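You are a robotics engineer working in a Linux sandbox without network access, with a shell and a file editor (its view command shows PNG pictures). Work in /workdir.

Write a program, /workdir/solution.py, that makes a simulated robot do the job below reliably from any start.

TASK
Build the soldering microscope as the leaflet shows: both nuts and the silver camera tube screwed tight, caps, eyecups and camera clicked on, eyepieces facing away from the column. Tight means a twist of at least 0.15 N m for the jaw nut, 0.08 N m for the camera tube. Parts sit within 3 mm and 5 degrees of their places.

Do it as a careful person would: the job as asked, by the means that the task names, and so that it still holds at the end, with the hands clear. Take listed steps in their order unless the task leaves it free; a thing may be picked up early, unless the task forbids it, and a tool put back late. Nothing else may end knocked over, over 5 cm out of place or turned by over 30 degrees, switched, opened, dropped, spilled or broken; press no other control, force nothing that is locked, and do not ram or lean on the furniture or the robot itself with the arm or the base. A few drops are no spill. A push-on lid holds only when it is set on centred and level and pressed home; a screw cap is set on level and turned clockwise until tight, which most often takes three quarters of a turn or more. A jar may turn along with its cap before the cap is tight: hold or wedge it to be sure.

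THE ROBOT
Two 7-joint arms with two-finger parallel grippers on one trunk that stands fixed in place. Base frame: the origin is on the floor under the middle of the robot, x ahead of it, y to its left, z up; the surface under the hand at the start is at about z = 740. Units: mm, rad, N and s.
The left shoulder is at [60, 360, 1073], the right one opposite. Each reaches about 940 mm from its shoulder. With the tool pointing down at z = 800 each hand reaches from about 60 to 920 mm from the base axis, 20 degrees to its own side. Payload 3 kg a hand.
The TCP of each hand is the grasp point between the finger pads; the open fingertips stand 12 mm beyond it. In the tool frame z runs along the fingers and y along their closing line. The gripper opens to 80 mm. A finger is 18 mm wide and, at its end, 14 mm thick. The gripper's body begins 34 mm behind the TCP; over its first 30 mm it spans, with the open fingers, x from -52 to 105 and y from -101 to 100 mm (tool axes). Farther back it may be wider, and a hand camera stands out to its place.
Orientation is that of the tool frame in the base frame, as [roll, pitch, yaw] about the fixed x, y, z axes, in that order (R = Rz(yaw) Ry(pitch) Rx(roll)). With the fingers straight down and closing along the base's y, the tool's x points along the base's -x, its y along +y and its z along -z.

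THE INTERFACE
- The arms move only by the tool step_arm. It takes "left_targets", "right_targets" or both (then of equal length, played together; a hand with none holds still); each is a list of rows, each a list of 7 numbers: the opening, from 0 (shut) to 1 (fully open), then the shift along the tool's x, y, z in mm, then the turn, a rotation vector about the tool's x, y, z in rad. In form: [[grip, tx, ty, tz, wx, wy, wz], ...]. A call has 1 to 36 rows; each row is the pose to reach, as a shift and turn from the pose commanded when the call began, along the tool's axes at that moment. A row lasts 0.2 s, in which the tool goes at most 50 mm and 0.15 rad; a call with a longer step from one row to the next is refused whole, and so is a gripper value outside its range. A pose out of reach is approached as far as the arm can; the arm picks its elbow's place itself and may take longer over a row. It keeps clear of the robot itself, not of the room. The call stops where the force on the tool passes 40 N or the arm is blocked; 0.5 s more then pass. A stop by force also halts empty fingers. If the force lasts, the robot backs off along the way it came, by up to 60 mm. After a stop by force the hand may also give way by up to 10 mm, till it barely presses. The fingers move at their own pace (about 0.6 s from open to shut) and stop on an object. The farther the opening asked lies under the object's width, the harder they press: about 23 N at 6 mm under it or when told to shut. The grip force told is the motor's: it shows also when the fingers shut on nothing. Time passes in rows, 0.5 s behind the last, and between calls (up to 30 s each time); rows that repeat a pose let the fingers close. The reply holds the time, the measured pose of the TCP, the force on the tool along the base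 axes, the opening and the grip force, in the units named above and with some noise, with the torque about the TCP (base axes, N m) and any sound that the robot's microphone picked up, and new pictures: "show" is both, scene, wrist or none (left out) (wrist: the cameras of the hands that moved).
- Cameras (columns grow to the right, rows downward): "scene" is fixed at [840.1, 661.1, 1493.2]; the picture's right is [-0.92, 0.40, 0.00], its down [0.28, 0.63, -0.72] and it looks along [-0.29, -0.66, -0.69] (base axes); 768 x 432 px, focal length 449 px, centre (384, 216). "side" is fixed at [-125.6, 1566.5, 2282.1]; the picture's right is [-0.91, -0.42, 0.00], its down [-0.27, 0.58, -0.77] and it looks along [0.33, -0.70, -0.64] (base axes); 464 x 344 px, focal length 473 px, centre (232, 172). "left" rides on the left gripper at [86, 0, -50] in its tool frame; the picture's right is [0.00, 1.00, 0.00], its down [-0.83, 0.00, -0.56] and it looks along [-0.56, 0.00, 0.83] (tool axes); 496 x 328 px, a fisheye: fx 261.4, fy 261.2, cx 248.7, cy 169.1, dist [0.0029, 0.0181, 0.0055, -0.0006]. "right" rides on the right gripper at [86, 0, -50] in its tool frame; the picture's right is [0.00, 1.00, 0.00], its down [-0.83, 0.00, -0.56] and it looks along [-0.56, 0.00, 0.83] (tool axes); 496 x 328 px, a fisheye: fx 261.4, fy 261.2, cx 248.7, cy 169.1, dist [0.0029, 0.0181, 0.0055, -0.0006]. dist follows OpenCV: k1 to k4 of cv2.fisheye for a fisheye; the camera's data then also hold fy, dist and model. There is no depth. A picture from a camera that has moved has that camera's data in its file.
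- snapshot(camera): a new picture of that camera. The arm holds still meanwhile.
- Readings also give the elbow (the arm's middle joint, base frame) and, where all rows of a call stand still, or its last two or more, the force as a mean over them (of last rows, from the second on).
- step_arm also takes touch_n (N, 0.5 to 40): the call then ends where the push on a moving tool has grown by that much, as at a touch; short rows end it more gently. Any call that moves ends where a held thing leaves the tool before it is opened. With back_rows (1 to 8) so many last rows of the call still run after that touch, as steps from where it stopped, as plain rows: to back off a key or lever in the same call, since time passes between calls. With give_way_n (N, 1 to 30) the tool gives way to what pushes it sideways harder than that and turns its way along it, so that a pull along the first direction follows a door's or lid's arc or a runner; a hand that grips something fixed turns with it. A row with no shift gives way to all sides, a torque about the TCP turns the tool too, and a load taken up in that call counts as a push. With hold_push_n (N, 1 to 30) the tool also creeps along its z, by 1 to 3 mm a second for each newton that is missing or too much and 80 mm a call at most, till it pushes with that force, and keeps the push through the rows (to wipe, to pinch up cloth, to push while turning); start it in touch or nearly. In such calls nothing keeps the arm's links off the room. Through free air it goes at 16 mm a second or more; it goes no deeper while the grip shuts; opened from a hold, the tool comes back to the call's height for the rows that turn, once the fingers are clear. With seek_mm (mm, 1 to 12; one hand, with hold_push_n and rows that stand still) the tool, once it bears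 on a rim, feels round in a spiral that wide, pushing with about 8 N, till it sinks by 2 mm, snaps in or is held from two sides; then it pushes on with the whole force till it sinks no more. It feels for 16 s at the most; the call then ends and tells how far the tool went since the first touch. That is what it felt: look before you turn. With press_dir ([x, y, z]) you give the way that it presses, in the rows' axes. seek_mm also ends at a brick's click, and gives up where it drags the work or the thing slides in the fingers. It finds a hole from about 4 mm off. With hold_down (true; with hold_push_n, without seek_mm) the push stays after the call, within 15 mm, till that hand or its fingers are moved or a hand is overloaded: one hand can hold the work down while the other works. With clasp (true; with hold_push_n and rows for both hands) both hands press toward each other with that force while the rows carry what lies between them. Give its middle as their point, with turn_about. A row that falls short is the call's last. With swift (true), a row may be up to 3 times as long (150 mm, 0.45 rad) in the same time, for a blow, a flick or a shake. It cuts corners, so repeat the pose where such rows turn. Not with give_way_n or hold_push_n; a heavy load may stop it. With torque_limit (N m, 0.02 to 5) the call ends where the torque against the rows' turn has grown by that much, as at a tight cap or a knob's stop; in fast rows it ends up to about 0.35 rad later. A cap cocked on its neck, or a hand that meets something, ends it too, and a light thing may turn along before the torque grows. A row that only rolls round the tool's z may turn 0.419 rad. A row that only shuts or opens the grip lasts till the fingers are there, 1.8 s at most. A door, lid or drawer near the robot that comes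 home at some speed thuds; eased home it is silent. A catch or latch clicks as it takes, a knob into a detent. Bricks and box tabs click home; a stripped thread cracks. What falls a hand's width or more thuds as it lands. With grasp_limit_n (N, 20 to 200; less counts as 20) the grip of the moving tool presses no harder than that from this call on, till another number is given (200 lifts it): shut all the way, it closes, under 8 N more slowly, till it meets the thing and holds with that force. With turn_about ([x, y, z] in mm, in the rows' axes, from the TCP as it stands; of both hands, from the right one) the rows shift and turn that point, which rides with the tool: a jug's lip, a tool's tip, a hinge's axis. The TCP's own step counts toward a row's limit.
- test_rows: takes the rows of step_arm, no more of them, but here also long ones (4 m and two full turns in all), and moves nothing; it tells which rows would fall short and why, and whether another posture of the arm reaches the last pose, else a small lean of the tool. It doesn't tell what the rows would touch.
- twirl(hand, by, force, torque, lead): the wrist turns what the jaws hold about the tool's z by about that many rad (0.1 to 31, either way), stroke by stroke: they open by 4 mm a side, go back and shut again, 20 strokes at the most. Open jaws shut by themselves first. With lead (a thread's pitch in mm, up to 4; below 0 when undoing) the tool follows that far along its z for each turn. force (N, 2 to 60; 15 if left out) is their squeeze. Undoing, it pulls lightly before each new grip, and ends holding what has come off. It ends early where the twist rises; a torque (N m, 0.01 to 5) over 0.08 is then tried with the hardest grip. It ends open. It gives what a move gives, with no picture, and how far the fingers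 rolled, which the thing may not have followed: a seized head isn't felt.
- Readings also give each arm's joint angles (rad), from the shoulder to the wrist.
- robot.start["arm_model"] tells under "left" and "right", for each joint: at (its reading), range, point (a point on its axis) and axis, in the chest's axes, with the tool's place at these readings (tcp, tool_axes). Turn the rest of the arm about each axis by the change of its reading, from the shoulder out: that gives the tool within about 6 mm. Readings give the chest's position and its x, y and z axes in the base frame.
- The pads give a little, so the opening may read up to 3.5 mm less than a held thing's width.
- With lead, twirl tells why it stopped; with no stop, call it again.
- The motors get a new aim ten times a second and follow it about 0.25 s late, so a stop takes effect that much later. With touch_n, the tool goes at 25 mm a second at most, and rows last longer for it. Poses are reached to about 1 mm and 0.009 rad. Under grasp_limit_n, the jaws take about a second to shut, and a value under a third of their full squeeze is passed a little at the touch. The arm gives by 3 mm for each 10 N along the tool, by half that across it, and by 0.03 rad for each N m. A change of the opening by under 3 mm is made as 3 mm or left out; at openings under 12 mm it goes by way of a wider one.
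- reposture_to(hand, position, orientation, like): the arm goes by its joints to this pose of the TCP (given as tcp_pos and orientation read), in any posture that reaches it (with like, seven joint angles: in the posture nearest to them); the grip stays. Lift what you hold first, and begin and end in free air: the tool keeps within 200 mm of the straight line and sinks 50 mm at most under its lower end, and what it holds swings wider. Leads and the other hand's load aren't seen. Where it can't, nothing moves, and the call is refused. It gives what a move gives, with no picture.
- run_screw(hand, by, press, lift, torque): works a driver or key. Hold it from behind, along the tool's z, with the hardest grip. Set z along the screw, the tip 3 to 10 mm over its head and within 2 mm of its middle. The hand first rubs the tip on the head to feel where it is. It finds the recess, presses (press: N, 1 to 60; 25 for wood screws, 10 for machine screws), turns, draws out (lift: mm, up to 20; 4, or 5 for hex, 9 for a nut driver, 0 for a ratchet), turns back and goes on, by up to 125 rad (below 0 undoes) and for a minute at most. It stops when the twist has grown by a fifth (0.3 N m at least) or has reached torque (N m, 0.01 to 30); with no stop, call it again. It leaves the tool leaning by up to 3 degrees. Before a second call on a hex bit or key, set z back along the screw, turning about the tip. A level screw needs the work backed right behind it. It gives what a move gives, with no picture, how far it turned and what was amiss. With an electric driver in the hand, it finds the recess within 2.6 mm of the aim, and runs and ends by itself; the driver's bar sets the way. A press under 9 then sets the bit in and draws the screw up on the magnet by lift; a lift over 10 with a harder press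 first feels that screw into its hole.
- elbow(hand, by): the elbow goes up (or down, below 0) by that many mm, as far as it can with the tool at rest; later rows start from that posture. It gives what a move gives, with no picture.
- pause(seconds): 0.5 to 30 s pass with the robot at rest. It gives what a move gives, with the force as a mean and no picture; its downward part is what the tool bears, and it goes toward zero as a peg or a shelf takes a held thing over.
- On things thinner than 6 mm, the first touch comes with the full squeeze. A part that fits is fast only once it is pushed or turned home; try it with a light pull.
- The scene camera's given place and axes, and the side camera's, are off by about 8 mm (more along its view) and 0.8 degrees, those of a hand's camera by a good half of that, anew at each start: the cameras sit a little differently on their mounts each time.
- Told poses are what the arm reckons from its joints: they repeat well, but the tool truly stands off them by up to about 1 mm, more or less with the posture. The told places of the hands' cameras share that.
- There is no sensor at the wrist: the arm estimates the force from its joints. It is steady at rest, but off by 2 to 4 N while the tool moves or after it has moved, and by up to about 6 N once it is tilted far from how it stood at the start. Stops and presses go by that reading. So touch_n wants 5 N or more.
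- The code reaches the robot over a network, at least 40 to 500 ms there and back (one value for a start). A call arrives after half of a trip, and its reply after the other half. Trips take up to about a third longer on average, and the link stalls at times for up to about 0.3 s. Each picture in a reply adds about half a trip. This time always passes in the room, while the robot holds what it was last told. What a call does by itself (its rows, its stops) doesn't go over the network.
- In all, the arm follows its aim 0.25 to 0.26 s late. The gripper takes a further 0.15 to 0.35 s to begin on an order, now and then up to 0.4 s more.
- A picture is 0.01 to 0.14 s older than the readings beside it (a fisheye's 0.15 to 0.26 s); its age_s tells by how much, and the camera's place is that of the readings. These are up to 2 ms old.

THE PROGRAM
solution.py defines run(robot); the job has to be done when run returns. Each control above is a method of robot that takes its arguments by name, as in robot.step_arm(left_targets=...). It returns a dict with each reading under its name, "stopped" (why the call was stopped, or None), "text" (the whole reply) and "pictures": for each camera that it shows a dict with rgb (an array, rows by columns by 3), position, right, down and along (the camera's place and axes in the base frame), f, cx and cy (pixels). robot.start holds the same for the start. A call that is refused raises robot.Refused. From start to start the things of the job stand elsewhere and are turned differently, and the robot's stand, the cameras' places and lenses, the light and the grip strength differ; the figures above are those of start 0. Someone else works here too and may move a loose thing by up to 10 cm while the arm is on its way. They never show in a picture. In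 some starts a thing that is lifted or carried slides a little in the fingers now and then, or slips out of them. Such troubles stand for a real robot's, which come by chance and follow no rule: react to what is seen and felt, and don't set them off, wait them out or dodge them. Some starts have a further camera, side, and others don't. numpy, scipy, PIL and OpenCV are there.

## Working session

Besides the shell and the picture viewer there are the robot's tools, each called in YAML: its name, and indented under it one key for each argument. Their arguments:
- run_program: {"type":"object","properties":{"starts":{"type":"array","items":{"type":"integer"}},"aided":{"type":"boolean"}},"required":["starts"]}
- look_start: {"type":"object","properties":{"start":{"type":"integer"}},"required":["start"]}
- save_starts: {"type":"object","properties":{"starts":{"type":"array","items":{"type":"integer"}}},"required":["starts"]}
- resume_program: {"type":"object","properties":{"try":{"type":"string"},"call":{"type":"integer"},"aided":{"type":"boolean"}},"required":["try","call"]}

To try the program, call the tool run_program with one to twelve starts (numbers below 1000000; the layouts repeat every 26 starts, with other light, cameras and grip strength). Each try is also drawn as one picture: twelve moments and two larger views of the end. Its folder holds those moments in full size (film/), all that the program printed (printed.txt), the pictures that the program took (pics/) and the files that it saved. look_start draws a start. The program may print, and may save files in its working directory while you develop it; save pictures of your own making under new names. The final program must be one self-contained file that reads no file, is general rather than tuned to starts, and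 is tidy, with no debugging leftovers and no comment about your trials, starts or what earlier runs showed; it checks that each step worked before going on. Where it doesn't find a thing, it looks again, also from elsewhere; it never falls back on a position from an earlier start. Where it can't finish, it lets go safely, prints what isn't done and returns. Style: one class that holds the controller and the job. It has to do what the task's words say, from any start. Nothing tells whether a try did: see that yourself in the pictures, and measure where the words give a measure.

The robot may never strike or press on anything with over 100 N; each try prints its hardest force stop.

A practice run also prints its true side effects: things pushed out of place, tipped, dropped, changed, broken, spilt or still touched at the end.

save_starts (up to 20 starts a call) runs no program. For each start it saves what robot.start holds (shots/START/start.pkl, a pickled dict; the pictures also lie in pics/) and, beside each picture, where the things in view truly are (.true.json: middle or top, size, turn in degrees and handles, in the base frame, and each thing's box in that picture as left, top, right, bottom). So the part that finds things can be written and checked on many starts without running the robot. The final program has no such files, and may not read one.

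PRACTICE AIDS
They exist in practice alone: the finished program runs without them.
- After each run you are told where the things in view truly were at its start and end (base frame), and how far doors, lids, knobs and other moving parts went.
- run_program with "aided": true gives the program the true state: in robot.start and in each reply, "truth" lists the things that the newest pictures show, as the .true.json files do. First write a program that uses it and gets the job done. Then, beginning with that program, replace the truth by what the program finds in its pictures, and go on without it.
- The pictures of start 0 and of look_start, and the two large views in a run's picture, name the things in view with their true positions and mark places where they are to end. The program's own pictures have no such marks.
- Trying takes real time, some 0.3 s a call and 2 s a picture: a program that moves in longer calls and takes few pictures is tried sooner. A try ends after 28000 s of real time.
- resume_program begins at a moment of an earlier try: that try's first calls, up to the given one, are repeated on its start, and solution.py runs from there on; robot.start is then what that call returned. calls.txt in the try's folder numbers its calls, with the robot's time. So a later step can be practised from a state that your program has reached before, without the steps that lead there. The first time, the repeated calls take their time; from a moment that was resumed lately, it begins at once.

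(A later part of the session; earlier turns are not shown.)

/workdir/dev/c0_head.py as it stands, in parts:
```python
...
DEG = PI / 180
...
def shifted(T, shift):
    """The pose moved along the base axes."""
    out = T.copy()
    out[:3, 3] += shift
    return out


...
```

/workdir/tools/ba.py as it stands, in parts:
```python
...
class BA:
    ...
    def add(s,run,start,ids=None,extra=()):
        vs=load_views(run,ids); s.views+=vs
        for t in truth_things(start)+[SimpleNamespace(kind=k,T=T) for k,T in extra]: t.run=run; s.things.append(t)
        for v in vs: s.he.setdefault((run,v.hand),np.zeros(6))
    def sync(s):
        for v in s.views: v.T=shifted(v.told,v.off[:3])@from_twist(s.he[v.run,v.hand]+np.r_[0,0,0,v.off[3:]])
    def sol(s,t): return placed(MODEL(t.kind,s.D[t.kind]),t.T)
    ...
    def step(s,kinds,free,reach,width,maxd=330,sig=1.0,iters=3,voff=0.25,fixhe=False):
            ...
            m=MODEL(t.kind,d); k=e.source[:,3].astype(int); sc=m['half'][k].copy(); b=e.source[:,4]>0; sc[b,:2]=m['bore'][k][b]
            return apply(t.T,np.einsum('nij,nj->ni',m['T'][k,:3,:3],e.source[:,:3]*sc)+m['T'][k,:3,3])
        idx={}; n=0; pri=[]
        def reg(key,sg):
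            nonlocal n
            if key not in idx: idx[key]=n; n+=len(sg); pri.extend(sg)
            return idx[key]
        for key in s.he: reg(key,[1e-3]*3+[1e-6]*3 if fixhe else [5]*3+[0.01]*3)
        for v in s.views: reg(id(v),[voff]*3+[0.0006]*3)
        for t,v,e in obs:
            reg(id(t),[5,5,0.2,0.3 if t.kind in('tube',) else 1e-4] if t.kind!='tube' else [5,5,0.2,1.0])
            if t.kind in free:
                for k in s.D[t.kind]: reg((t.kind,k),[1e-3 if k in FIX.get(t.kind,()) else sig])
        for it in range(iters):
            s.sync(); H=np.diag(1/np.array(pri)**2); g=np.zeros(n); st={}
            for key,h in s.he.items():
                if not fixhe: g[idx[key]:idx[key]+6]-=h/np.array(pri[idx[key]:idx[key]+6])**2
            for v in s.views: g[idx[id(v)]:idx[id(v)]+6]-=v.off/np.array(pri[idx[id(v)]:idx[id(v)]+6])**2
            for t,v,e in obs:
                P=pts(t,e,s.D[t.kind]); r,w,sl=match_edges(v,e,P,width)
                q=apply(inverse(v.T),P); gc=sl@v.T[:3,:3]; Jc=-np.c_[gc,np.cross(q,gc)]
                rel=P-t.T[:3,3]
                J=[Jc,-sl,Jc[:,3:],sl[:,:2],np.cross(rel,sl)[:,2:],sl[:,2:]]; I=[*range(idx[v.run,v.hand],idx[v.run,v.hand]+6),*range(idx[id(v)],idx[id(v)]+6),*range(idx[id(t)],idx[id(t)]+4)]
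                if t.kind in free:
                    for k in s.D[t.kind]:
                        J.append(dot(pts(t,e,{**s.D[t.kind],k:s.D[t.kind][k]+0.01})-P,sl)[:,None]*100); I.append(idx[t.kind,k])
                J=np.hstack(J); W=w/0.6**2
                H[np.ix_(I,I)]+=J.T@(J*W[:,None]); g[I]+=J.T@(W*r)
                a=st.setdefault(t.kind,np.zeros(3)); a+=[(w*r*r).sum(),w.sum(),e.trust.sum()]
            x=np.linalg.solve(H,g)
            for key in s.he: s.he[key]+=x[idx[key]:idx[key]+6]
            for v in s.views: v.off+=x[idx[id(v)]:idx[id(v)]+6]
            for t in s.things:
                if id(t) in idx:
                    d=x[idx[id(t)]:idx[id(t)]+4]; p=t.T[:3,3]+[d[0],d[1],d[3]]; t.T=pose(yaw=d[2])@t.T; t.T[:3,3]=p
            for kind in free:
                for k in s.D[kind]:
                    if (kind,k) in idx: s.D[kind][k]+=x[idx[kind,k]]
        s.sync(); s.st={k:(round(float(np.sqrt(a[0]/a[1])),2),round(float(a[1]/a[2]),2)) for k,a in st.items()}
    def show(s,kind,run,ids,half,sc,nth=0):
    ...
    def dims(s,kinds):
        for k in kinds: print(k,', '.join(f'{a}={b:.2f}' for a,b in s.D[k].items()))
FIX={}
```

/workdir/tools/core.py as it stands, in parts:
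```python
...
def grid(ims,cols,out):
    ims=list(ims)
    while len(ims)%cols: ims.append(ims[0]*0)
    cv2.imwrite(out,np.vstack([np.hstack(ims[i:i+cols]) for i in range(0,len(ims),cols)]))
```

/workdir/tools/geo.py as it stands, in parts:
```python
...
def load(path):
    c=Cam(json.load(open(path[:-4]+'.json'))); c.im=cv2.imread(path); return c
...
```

View /workdir/view/a.png

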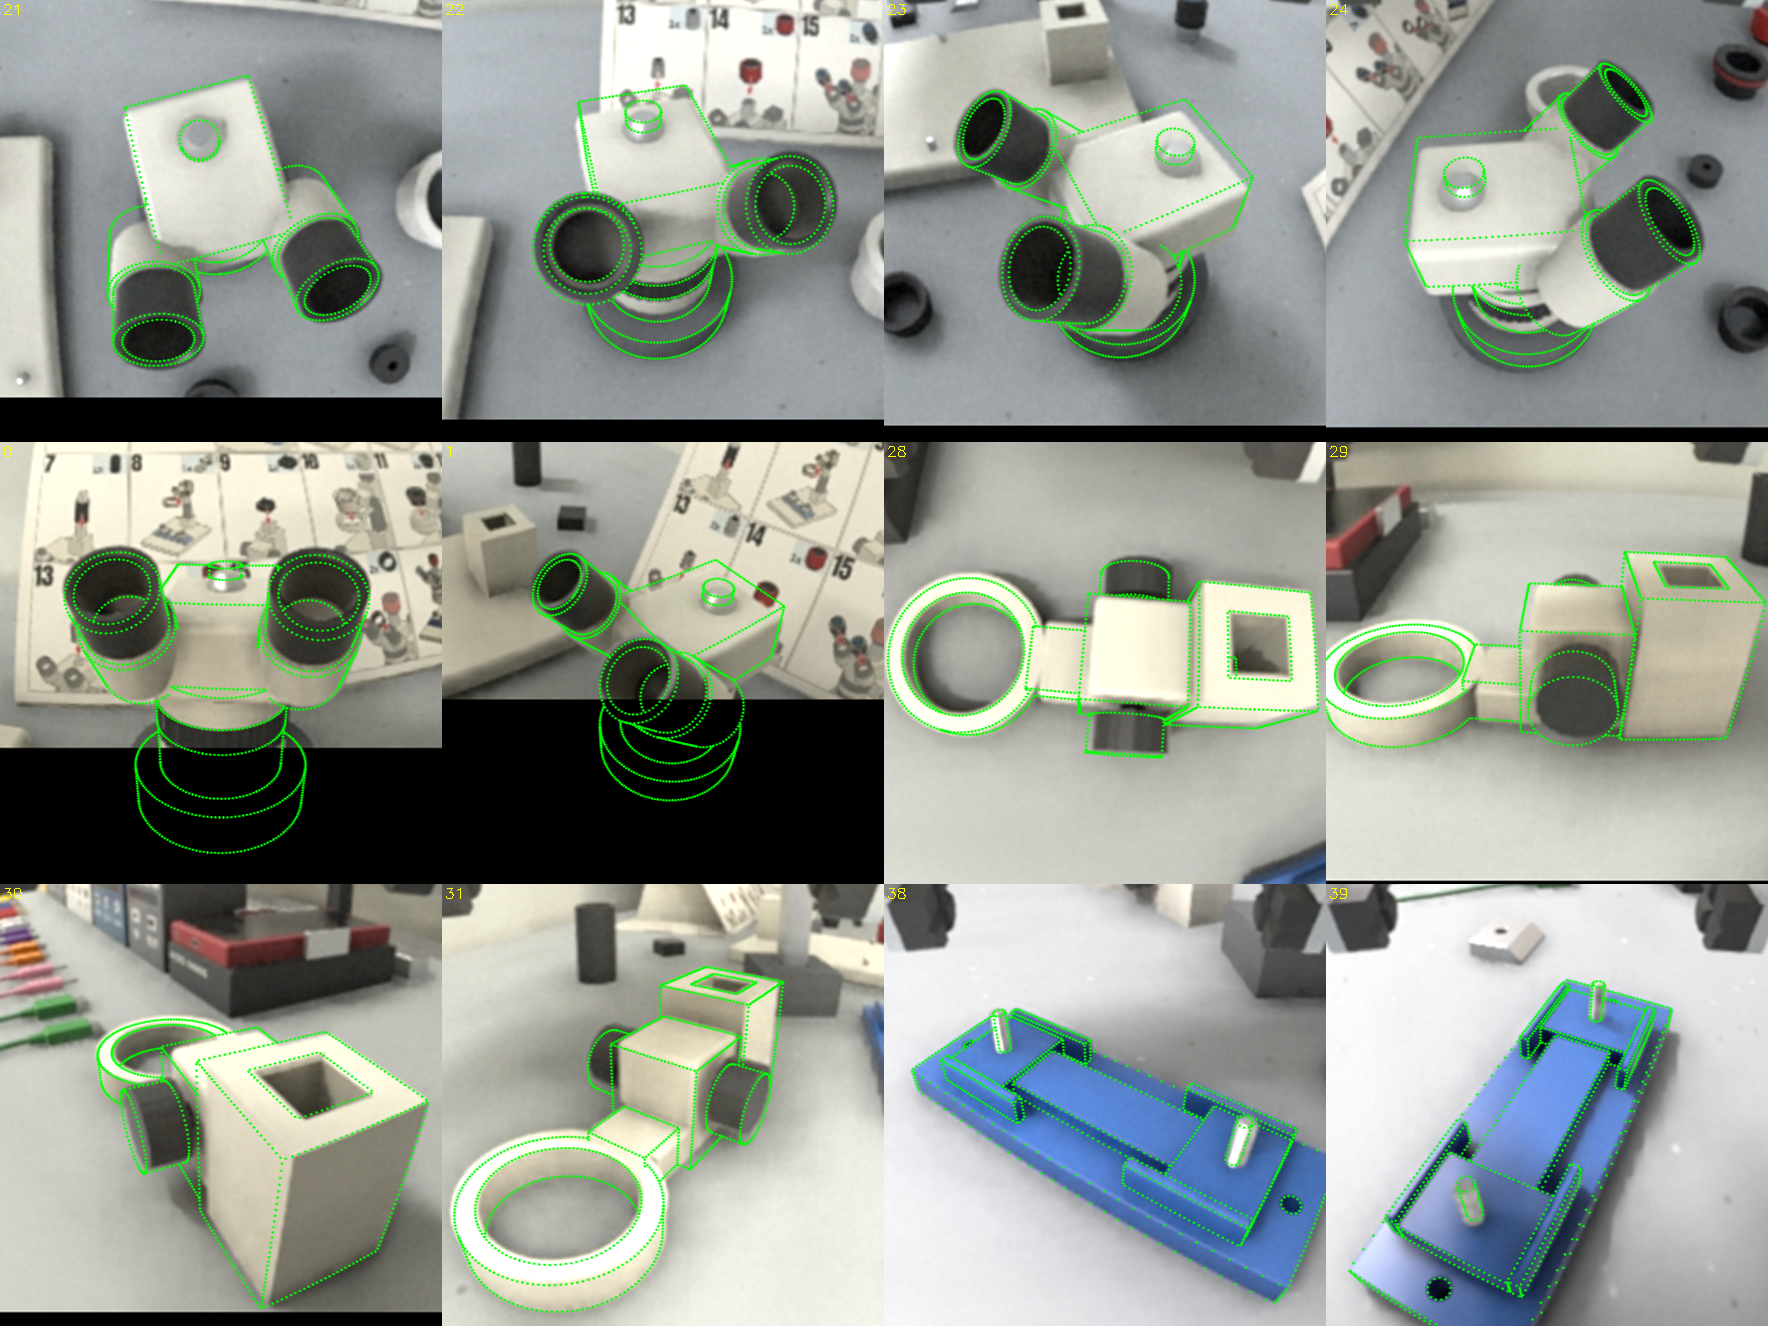

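```bash
cd /workdir; python3 - <<'E'
s=open('tools/ba.py').read()
s=s.replace("s.he.setdefault((run,v.hand),np.zeros(6))","s.he.setdefault((run,v.hand),np.zeros(6)); s.wo.setdefault((run,v.hand,'w'),np.zeros(3))")
s=s.replace("s.he={}","s.he={}; s.wo={}")
s=s.replace("shifted(v.told,v.off[:3])","shifted(v.told,v.off[:3]+s.wo[v.run,v.hand,'w'])")
s=s.replace("        for v in s.views: reg(id(v)","        for key in s.wo: reg(key,[0.5,0.5,0.7])\n        for v in s.views: reg(id(v)")
s=s.replace("J=[Jc,-sl,","J=[-sl,Jc,-sl,").replace("I=[*range(idx[v.run,v.hand]","I=[*range(idx[v.run,v.hand,'w'],idx[v.run,v.hand,'w']+3),*range(idx[v.run,v.hand]")
s=s.replace("            for v in s.views: v.off+=","            for key in s.wo: s.wo[key]+=x[idx[key]:idx[key]+3]\n            for v in s.views: v.off+=")
s=s.replace("            for t,v,e in obs:\n                P=pts","            for key,h in s.wo.items(): g[idx[key]:idx[key]+3]-=h/np.array([0.5,0.5,0.7])**2\n            for t,v,e in obs:\n                P=pts")
open('tools/ba.py','w').write(s)
E
cat > /tmp/b2.py <<'E'
exec(open('/workdir/tools/ba.py').read())
b=pickle.load(open('/tmp/ba1.pkl','rb')); A='004_start0'; B='005_start19'
b.wo={(*k,'w'):np.zeros(3) for k in b.he}
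FIX.update(sleeve=('h',),nut=('h',),cap=('h',),ring=('h1',),lens=('h1',),eyepiece=('h2',),base=('sh','L','W'),arm=('bh',),jaw=('h',),column=('h','tw','th'))
for k,v in dict(sleeve=dict(h=70),nut=dict(h=14),cap=dict(h=16),ring=dict(h1=37),lens=dict(h1=29),eyepiece=dict(h2=46.8),base=dict(sh=70,L=240,W=170),head=dict(bh=96,sh=101,tz=112),stand=dict(r=42),cup=dict(ri=14.5,h1=17),camera=dict(r2=20,h=34,h2=37),column=dict(h=199.5)).items(): b.D[k].update(v)
K=list(b.D)
for reach,w in((10,4),(8,3),(6,2),(5,1.5),(4,1.2),(3,1),(3,1),(3,0.8),(3,0.8)):
    b.step(K,K if reach<10 else [],reach,w,sig=0.5)
print(b.st)
for k,h in b.he.items(): print(k,h[:3],h[3:]/DEG,b.wo[(*k,'w')])
print(np.std([v.off for v in b.views],0)*[1,1,1,1e3,1e3,1e3])
b.dims(K)
pickle.dump(b,open('/tmp/ba2.pkl','wb'))
grid(b.show('head+stand',A,[22,23,24],130,1.35)+b.show('head+stand',B,[0,1],130,1.35)+b.show('tube',A,[0,1,2,3],65,2.7)+b.show('camera',A,[5],65,2.7)+b.show('cup',A,[18,20],65,2.7)+b.show('jaw',A,[33,35,36],65,2.7)+b.show('eyepiece',A,[15,16,2],65,2.7)+b.show('lens',A,[7],65,2.7)+b.show('board+tray',A,[30],90,1.95),5,'view/a.png')
E
python3 /tmp/b2.py
```

```text
{'base': (0.33, 0.46), 'holder': (0.3, 0.52), 'board': (0.24, 0.6), 'tray': (0.29, 0.54), 'jaw': (0.25, 0.58), 'column': (0.24, 0.51), 'block': (0.21, 0.68), 'sleeve': (0.47, 0.4), 'arm': (0.29, 0.57), 'ring': (0.3, 0.59), 'lens': (0.3, 0.58), 'head': (0.26, 0.57), 'stand': (0.18, 0.66), 'eyepiece': (0.27, 0.6), 'nut': (0.23, 0.69), 'cap': (0.28, 0.71), 'camera': (0.25, 0.57), 'cup': (0.44, 0.27), 'tube': (0.27, 0.48)}
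('004_start0', 'right') [ 0.75 -1.77 -5.46] [ 0.28 -0.07  0.17] [-0.06  0.36  0.88]
('004_start0', 'left') [-0.4   2.09 -7.62] [-0.01  0.19 -0.08] [ 0.06 -0.36  0.16]
('005_start19', 'right') [ 7.23  1.81 -2.65] [-0.53 -0.01  0.51] [-0.05  0.13  0.36]
('005_start19', 'left') [-1.17  1.24  3.28] [-0.02 -0.06 -0.24] [ 0.05 -0.13  0.51]
[0.16 0.19 0.22 0.34 0.36 0.46]
base L=240.00, W=170.00, h=17.04, sx=85.22, sw=44.29, sh=70.00, hole=21.24, px=-25.00, py=68.13, pr=2.77, ph=27.67
holder L=153.64, W=51.60, h=11.89, bw=22.02, bh=17.77, p0=31.75, p1=59.75, pw=34.68, ph=19.74, r0=21.16, rw=41.95, rh=21.36, sx=47.00, sr=2.96, sh=35.38, hx=67.94, hr=3.22
board L=61.72, W=33.82, h=1.76, sl=24.01, sw=34.08, sh=4.11
tray L=61.38, W=59.58, h=2.96, rx=19.03, rw=5.33, rl=53.30, rh=11.78
jaw back=12.01, top=11.65, nose=20.08, W=33.91, h=10.00, nh=3.20, hr=3.28
nut r=11.81, h=14.00, hr=2.99
column w=20.02, h=199.50, tw=17.00, th=200.00
block w=63.93, h=34.99, hole=24.48
sleeve r=18.03, h=70.00, hr=14.32
arm bw=40.29, bh=58.00, hole=22.01, m0=-55.64, mw=35.67, mh=43.50, mz=0.61, n0=-80.51, nw=31.82, nh=14.61, rx=-110.25, ro=35.13, ri=27.10, rh=15.86, kx=-39.07, kz=28.01, kr=13.60, k0=21.95, k1=36.05
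cap w=27.50, h=16.00
ring r0=26.08, h0=26.19, r1=29.57, h1=37.00, ri=21.18
lens r0=20.11, h0=18.19, r1=25.79, h1=29.00, ri=16.15, red0=21.28, red1=24.40
camera r=21.72, h=36.04, r2=19.90, h2=38.15, rt=15.82
cup r0=15.86, h0=11.06, r1=18.72, h1=17.82, ri=18.72, ri0=12.98
eyepiece r0=11.21, h0=19.19, r1=14.55, h1=40.01, r2=11.84, h2=46.80, rg=8.82
tube r=13.44, h=34.08, ri=9.25, nr=8.74, nh=40.07
head r0=16.00, h0=22.06, r1=28.04, h1=66.55, z0=35.99, z1=52.11, rb=28.28, b0=-25.01, b1=36.75, bw=50.05, bz=62.91, bh=95.74, sx=19.12, sr=8.88, sh=97.87, tx=-47.54, ty=31.05, tz=116.06, tilt=34.97, tr=14.80, ti=12.79, tl=22.22, cr=17.13, cl=49.01
stand r=41.92, h=23.87, ri=18.00
```

View /workdir/view/a.png

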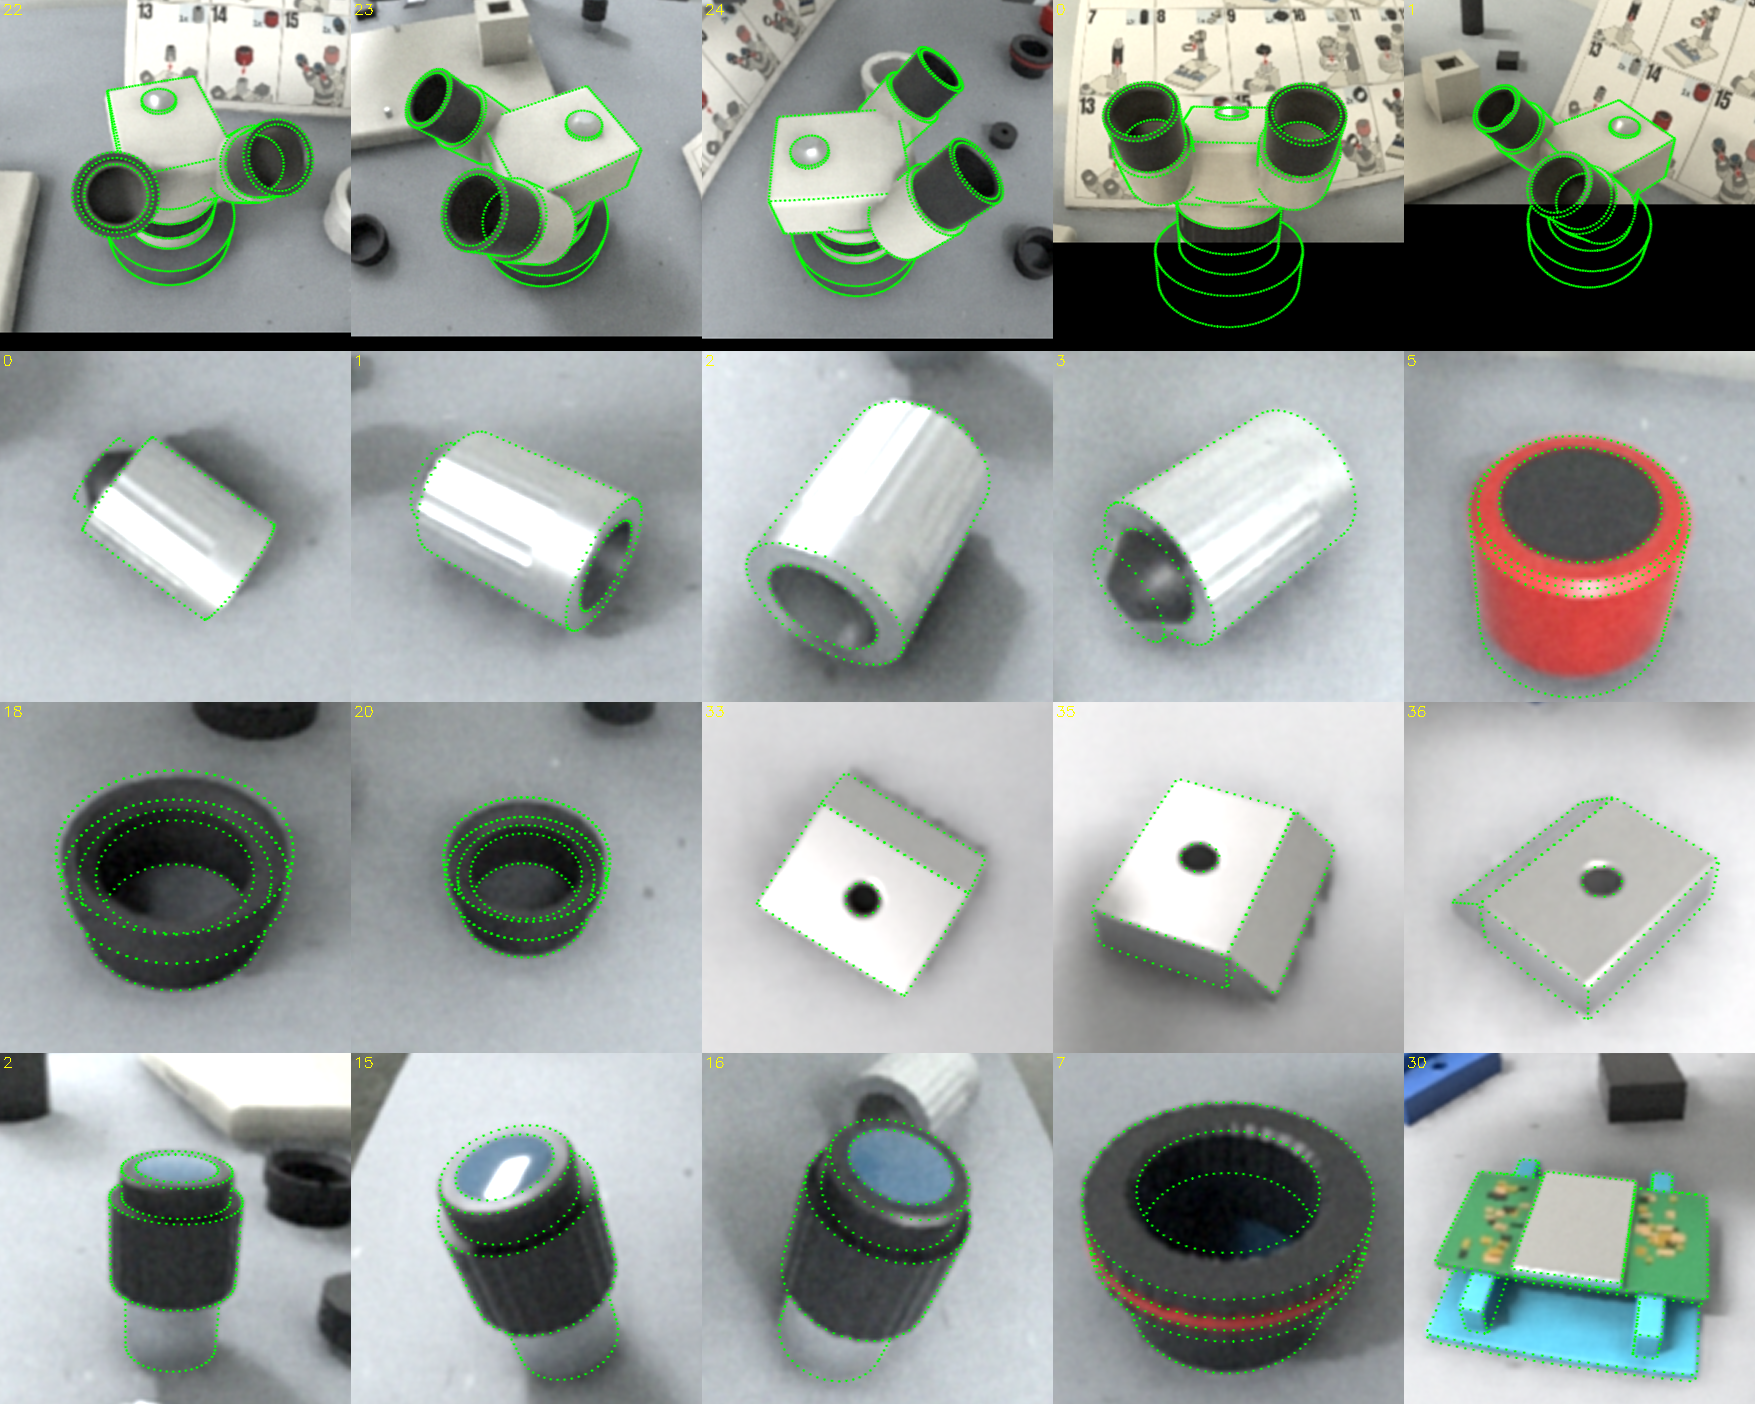

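```bash
cd /workdir; ls; wc -l dev/* tools/*
```

```text
dev
pics
runs
shots
solution.py
start0
tools
view
   80 dev/c0_head.py
   85 dev/c1_kin.py
  163 dev/c2_solid.py
  125 dev/c3_view.py
    9 dev/c4_hand.py
   52 dev/dims.py
   15 dev/e1.py
   41 dev/e2.py
   58 dev/e3.py
   39 dev/e4.py
   41 dev/lib0.py
  101 tools/ba.py
   21 tools/core.py
   18 tools/crops.py
   33 tools/geo.py
   16 tools/mont.py
    6 tools/up.py
  903 total
```

```bash
cd /workdir; cat dev/c0_head.py dev/c1_kin.py dev/c2_solid.py
```

```text
"""Builds the soldering microscope with two arms, guided by the hand cameras."""

from types import SimpleNamespace

import cv2
import numpy as np
from scipy import ndimage
from scipy.spatial.transform import Rotation

PI = np.pi
DEG = PI / 180
TABLE_Z = 740.0
HANDS = ("left", "right")


# ---------------------------------------------------------------- poses

def pose(x=0.0, y=0.0, z=0.0, yaw=0.0, pitch=0.0, roll=0.0):
    """A 4 x 4 pose with R = Rz(yaw) Ry(pitch) Rx(roll)."""
    cy, sy, cp, sp = np.cos(yaw), np.sin(yaw), np.cos(pitch), np.sin(pitch)
    cr, sr = np.cos(roll), np.sin(roll)
    return np.array([[cy * cp, cy * sp * sr - sy * cr, cy * sp * cr + sy * sr, x],
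                     [sy * cp, sy * sp * sr + cy * cr, sy * sp * cr - cy * sr, y],
                     [-sp, cp * sr, cp * cr, z],
                     [0.0, 0.0, 0.0, 1.0]])


def inverse(T):
    out = np.eye(4)
    out[:3, :3] = T[:3, :3].T
    out[:3, 3] = -T[:3, :3].T @ T[:3, 3]
    return out


def apply(T, points):
    return np.asarray(points, float) @ T[:3, :3].T + T[:3, 3]


def from_twist(twist):
    """The pose for a shift and a rotation vector."""
    T = np.eye(4)
    T[:3, :3] = Rotation.from_rotvec(twist[3:]).as_matrix()
    T[:3, 3] = twist[:3]
    return T


def to_twist(T):
    return np.r_[T[:3, 3], Rotation.from_matrix(T[:3, :3]).as_rotvec()]


def shifted(T, shift):
    """The pose moved along the base axes."""
    out = T.copy()
    out[:3, 3] += shift
    return out


def unit(v):
    v = np.asarray(v, float)
    return v / (np.linalg.norm(v, axis=-1, keepdims=True) + 1e-12)


def dot(a, b):
    return (a * b).sum(-1)


def wrap(angle, period=2 * PI):
    return (angle + period / 2) % period - period / 2


def heading(T):
    return np.arctan2(T[1, 0], T[0, 0])


def angle_between(a, b):
    return np.arccos(np.clip(dot(unit(a), unit(b)), -1, 1))


TOOL_DOWN = pose(pitch=PI)


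# ---------------------------------------------------------------- arm kinematics

def read_arm(model, chest):
    """The joint axes and the tool of one arm in the base frame."""
    tool = np.eye(4)
    u, _, vt = np.linalg.svd(np.array(model["tool_axes"], float).T)
    tool[:3, :3] = u @ vt
    tool[:3, 3] = np.add(model["tcp"], chest)
    return SimpleNamespace(at=np.array(model["at"]), limits=np.array(model["range"]),
                           point=np.add(model["point"], chest), axis=unit(model["axis"]),
                           tool=tool)


def turn_matrices(axis, angles):
    K = np.cross(np.eye(3), axis)
    angles = np.asarray(angles)[..., None, None]
    return np.eye(3) + np.sin(angles) * K + (1 - np.cos(angles)) * (K @ K)


def rotate(R, v):
    return (R @ np.asarray(v)[..., None])[..., 0]


def turn_between(axis, a, b):
    """The angle about the axis that takes a to b."""
    return np.arctan2(np.cross(a, b) @ axis, dot(a, b) - (a @ axis) * (b @ axis))


def two_turns(first, second, a, b, sign):
    """Angles with turn(first) turn(second) a = b, or nan where there are none."""
    k = first @ second
    alpha = (k * (a @ second) - b @ first) / (k * k - 1)
    beta = (k * (b @ first) - a @ second) / (k * k - 1)
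    square = (dot(a, a) - alpha ** 2 - beta ** 2 - 2 * alpha * beta * k) / (1 - k * k)
    gamma = sign * np.sqrt(np.where(square >= 0, square, np.nan))
    mid = alpha[:, None] * first + beta[:, None] * second + gamma[:, None] * np.cross(first, second)
    return turn_between(first, mid, b), turn_between(second, a, mid)


def arm_postures(arm, T, step=0.03):
    """All joint angles that reach the tool pose, sampled along the last joint."""
    axis, shoulder, wrist = arm.axis, arm.point[0], arm.point[4]
    G = T @ inverse(arm.tool)
    a7 = np.arange(*arm.limits[6], step) - arm.at[6]
    back7 = turn_matrices(axis[6], -a7)
    R6 = G[:3, :3] @ back7
    wrist_now = apply(G, rotate(back7, wrist - arm.point[6]) + arm.point[6])
    u, v = wrist - arm.point[3], shoulder - arm.point[3]
    u, v = u - axis[3] * (u @ axis[3]), v - axis[3] * (v @ axis[3])
    cosine = (u @ u + v @ v - dot(wrist_now - shoulder, wrist_now - shoulder)) / (
        2 * np.linalg.norm(u) * np.linalg.norm(v))
    near = np.flatnonzero(abs(cosine) < 1)
    pick = np.tile(near, 4)
    signs = np.repeat([[1, 1], [1, -1], [-1, 1], [-1, -1]], len(near), axis=0)
    folded = turn_between(axis[3], u, v)
    a4 = folded - np.sign(folded) * np.arccos(cosine[pick])
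    R4 = turn_matrices(axis[3], a4)
    before = rotate(R6[pick].transpose(0, 2, 1), shoulder - wrist_now[pick])
    after = rotate(R4.transpose(0, 2, 1), shoulder - arm.point[3]) + arm.point[3] - wrist
    a5, a6 = two_turns(axis[4], axis[5], before, after, signs[:, 0])
    R3 = R6[pick] @ (R4 @ turn_matrices(axis[4], a5) @ turn_matrices(axis[5], a6)).transpose(0, 2, 1)
    a1, a2 = two_turns(axis[0], axis[1], np.tile(axis[2], (len(pick), 1)), R3 @ axis[2], signs[:, 1])
    rest = (turn_matrices(axis[0], a1) @ turn_matrices(axis[1], a2)).transpose(0, 2, 1) @ R3
    a3 = turn_between(axis[2], axis[1], rest @ axis[1])
    q = np.stack([a1, a2, a3, a4, a5, a6, a7[pick]], 1) + arm.at
    q = arm.limits.mean(1) + wrap(q - arm.limits.mean(1))
    return q[((q > arm.limits[:, 0]) & (q < arm.limits[:, 1])).all(1)]


def arm_links(arm, q):
    """Points and axes of the joints, and the tool poses, for rows of joint angles."""
    q = np.atleast_2d(q)
    R, t = np.tile(np.eye(3), (len(q), 1, 1)), np.zeros((len(q), 3))
    points, axes = [], []
    for j in range(7):
        points.append(R @ arm.point[j] + t)
        axes.append(R @ arm.axis[j])
        R = R @ turn_matrices(arm.axis[j], q[:, j] - arm.at[j])
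        t = points[-1] - R @ arm.point[j]
    tools = np.tile(np.eye(4), (len(q), 1, 1))
    tools[:, :3, :3] = R @ arm.tool[:3, :3]
    tools[:, :3, 3] = R @ arm.tool[:3, 3] + t
    return np.stack(points, 1), np.stack(axes, 1), tools


# ---------------------------------------------------------------- solids

SOLID = np.dtype([("T", float, (4, 4)), ("half", float, 3), ("round", bool), ("bore", float, 2),
                  ("round_bore", bool), ("colour", float, 3), ("vague", bool), ("drawn", bool)])

# Colours are relative to the bench top. Metal mirrors its surroundings, so its colour is vague.
COLOURS = {
    "bench": (1.0, 1.0, 1.0), "cream": (1.6, 1.52, 1.3), "white": (1.65, 1.6, 1.45),
    "black": (0.34, 0.33, 0.31), "foam": (0.52, 0.51, 0.49), "blue": (0.25, 0.45, 0.95),
    "cyan": (0.3, 0.95, 1.1), "green": (0.3, 0.7, 0.35), "red": (1.3, 0.25, 0.22),
    "glass": (0.42, 0.66, 0.85), "metal": (1.15, 1.15, 1.1), "unknown": (1.0, 1.0, 1.0),
}


def solid(colour, outer, z0, z1, at=None, bore=None, drawn=True):
    """A rod (outer is a radius) or a block (outer is two widths), perhaps with a bore."""
    s = np.zeros(1, SOLID)
    s["T"] = (np.eye(4) if at is None else at) @ pose(z=(z0 + z1) / 2)
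    s["round"] = np.isscalar(outer)
    s["half"][0, :2] = outer if np.isscalar(outer) else np.divide(outer, 2)
    s["half"][0, 2] = (z1 - z0) / 2
    if bore is not None:
        s["round_bore"] = np.isscalar(bore)
        s["bore"] = bore if np.isscalar(bore) else np.divide(bore, 2)
    s["colour"] = COLOURS[colour]
    s["vague"] = colour in ("metal", "unknown")
    s["drawn"] = drawn
    return s


def join(*shapes):
    return np.concatenate([np.zeros(0, SOLID), *shapes])


def placed(shape, T):
    out = shape.copy()
    out["T"] = T @ shape["T"]
    return out


def prism_span(o, d, half, is_round):
    """Where rays enter and leave endless upright prisms."""
    low, high = (-half - o) / d, (half - o) / d
    enter, leave = np.minimum(low, high).max(1), np.maximum(low, high).min(1)
    a, b = dot(d, d), dot(o, d)
    square = b * b - a * (dot(o, o) - half[:, 0] ** 2)
    root = np.where(square > 0, np.sqrt(abs(square)), -1e6)
    return np.where(is_round, (-b - root) / a, enter), np.where(is_round, (-b + root) / a, leave)


def cast(solids, origin, rays):
    """For each ray the distance, the solid, its surface normal and whether that is in a bore."""
    centre = solids["T"][:, :3, 3] - origin
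    along = rays @ centre.T
    reach = dot(solids["half"], solids["half"])
    ray, which = np.nonzero((dot(centre, centre) - along ** 2 < reach) & (along > -np.sqrt(reach)))
    R = solids["T"][which, :3, :3]
    half, bore = solids["half"][which], solids["bore"][which]
    o = -np.einsum("nji,nj->ni", R, centre[which])
    d = np.einsum("nji,nj->ni", R, rays[ray]) + 1e-9
    enter, leave = prism_span(o[:, :2], d[:, :2], half[:, :2], solids["round"][which])
    low, high = (-half[:, 2] - o[:, 2]) / d[:, 2], (half[:, 2] - o[:, 2]) / d[:, 2]
    on_end = np.minimum(low, high) > enter
    enter, leave = np.maximum(enter, np.minimum(low, high)), np.minimum(leave, np.maximum(low, high))
    bore_in, bore_out = prism_span(o[:, :2], d[:, :2], bore, solids["round_bore"][which])
    in_bore = (bore[:, 0] > 0) & (bore_in < enter) & (enter < bore_out)
    enter = np.where(in_bore, bore_out, enter)
    hits = np.flatnonzero((enter < leave) & (enter > 0))
    hits = hits[np.argsort(-enter[hits])]
    first = np.full(len(rays), -1)
    first[ray[hits]] = hits
    found, k = first >= 0, first[first >= 0]
    spot = o[k, :2] + d[k, :2] * enter[k, None]
    is_round = np.where(in_bore[k], solids["round_bore"][which[k]], solids["round"][which[k]])
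    share = abs(spot) / np.where(in_bore[k, None], bore[k], half[k, :2])
    wall = np.where(is_round[:, None], unit(spot), np.sign(spot) * (share >= share[:, ::-1]))
    local = np.c_[np.where(in_bore[k, None], -wall, wall), np.zeros(len(k))]
    ends = on_end[k] & ~in_bore[k]
    local[ends] = -np.sign(d[k][ends, 2:]) * [0, 0, 1]
    depth, index = np.full(len(rays), 1e5), np.full(len(rays), -1)
    normal, inside = np.zeros((len(rays), 3)), np.zeros(len(rays), bool)
    depth[found], index[found], inside[found] = enter[k], which[k], in_bore[k]
    normal[found] = np.einsum("nij,nj->ni", R[k], local)
    return depth, index, normal, inside


def shade(solids, origin, rays):
    """The expected colour along each ray, whether it is vague, and the distance."""
    depth, index, normal, inside = cast(solids, origin, rays)
    light = (0.7 + 0.3 * normal[:, 2]) * np.where(inside, 0.6, 1.0)
    return solids["colour"][index] * light[:, None], solids["vague"][index] | (index < 0), depth


def distances(solids, points):
    """The signed distance of each point from the nearest solid; bores count as filled."""
    points = np.asarray(points, float)
    best = np.full(points.shape[:-1], 1e3)
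    low, high = points.reshape(-1, 3).min(0), points.reshape(-1, 3).max(0)
    centre = solids["T"][:, :3, 3]
    extent = np.einsum("nij,nj->ni", abs(solids["T"][:, :3, :3]), solids["half"])
    for s in solids[((centre - extent < high + 130) & (centre + extent > low - 130)).all(1)]:
        x, y, z = np.moveaxis(abs((points - s["T"][:3, 3]) @ s["T"][:3, :3]), -1, 0)
        z = z - s["half"][2]
        if s["round"]:
            x, y = np.hypot(x, y) - s["half"][0], -1e3
        else:
            x, y = x - s["half"][0], y - s["half"][1]
        outside = np.sqrt(np.maximum(x, 0) ** 2 + np.maximum(y, 0) ** 2 + np.maximum(z, 0) ** 2)
        best = np.minimum(best, outside + np.minimum(np.maximum(np.maximum(x, y), z), 0))
    return best


def rim_points(half, is_round, spacing):
    """Points on the outline of a cross-section, scaled to unit size, and their tangents."""
    if is_round:
        count = max(10, int(2 * PI * half[0] / spacing))
        a = np.arange(count) * 2 * PI / count
        return np.c_[np.cos(a), np.sin(a)], np.c_[-np.sin(a), np.cos(a)]
    points, tangents = [], []
    for k in (0, 1):
        run = spread(half[k], spacing)
        for side in (-1, 1):
            points.append(np.roll(np.c_[run, np.full(len(run), side)], k, 1))
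            tangents.append(np.tile(np.roll([1.0, 0.0], k), (len(run), 1)))
    return np.vstack(points), np.vstack(tangents)


def spread(half, spacing):
    count = int(np.clip(2 * half / spacing, 1, 30))
    return (np.arange(count) + 0.5) * 2 / count - 1


def edge_points(solids, eye, spacing):
    """Points on the edges and outlines of solids as seen from the eye, and their tangents."""
    points, tangents, source = [], [], []
    for k, s in enumerate(solids):
        if not s["drawn"]:
            continue
        seen_from = apply(inverse(s["T"]), eye)
        sections = [(s["half"][:2], s["round"])]
        if s["bore"][0] > 0:
            sections.append((s["bore"], s["round_bore"]))
        for is_bore, (half, is_round) in enumerate(sections):
            rim, along = rim_points(half, is_round, spacing)
            ends = (-1, 1) if s["half"][2] > 0.3 else (np.sign(seen_from[2]),)
            spots = [np.c_[rim, np.full(len(rim), end)] for end in ends]
            ways = [np.c_[along, np.zeros(len(rim))] for _ in ends]
            corners = [(-1, -1), (-1, 1), (1, -1), (1, 1)]
            if is_round:
                off = np.arccos(min(1.0, half[0] / (np.hypot(*seen_from[:2]) + 1e-9)))
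                a = np.arctan2(seen_from[1], seen_from[0]) + np.array([-off, off])
                corners = np.c_[np.cos(a), np.sin(a)]
            if not is_bore and s["half"][2] > 1.2:
                run = spread(s["half"][2], spacing)
                spots += [np.c_[np.tile(corner, (len(run), 1)), run] for corner in corners]
                ways += [np.tile([0.0, 0.0, 1.0], (len(run), 1)) for _ in corners]
            spots = np.vstack(spots)
            points.append(apply(s["T"], spots * np.r_[half, s["half"][2]]))
            tangents.append(np.vstack(ways) @ s["T"][:3, :3].T)
            source.append(np.c_[spots, np.full(len(spots), k), np.full(len(spots), is_bore)])
    return np.vstack(points), np.vstack(tangents), np.vstack(source)
```

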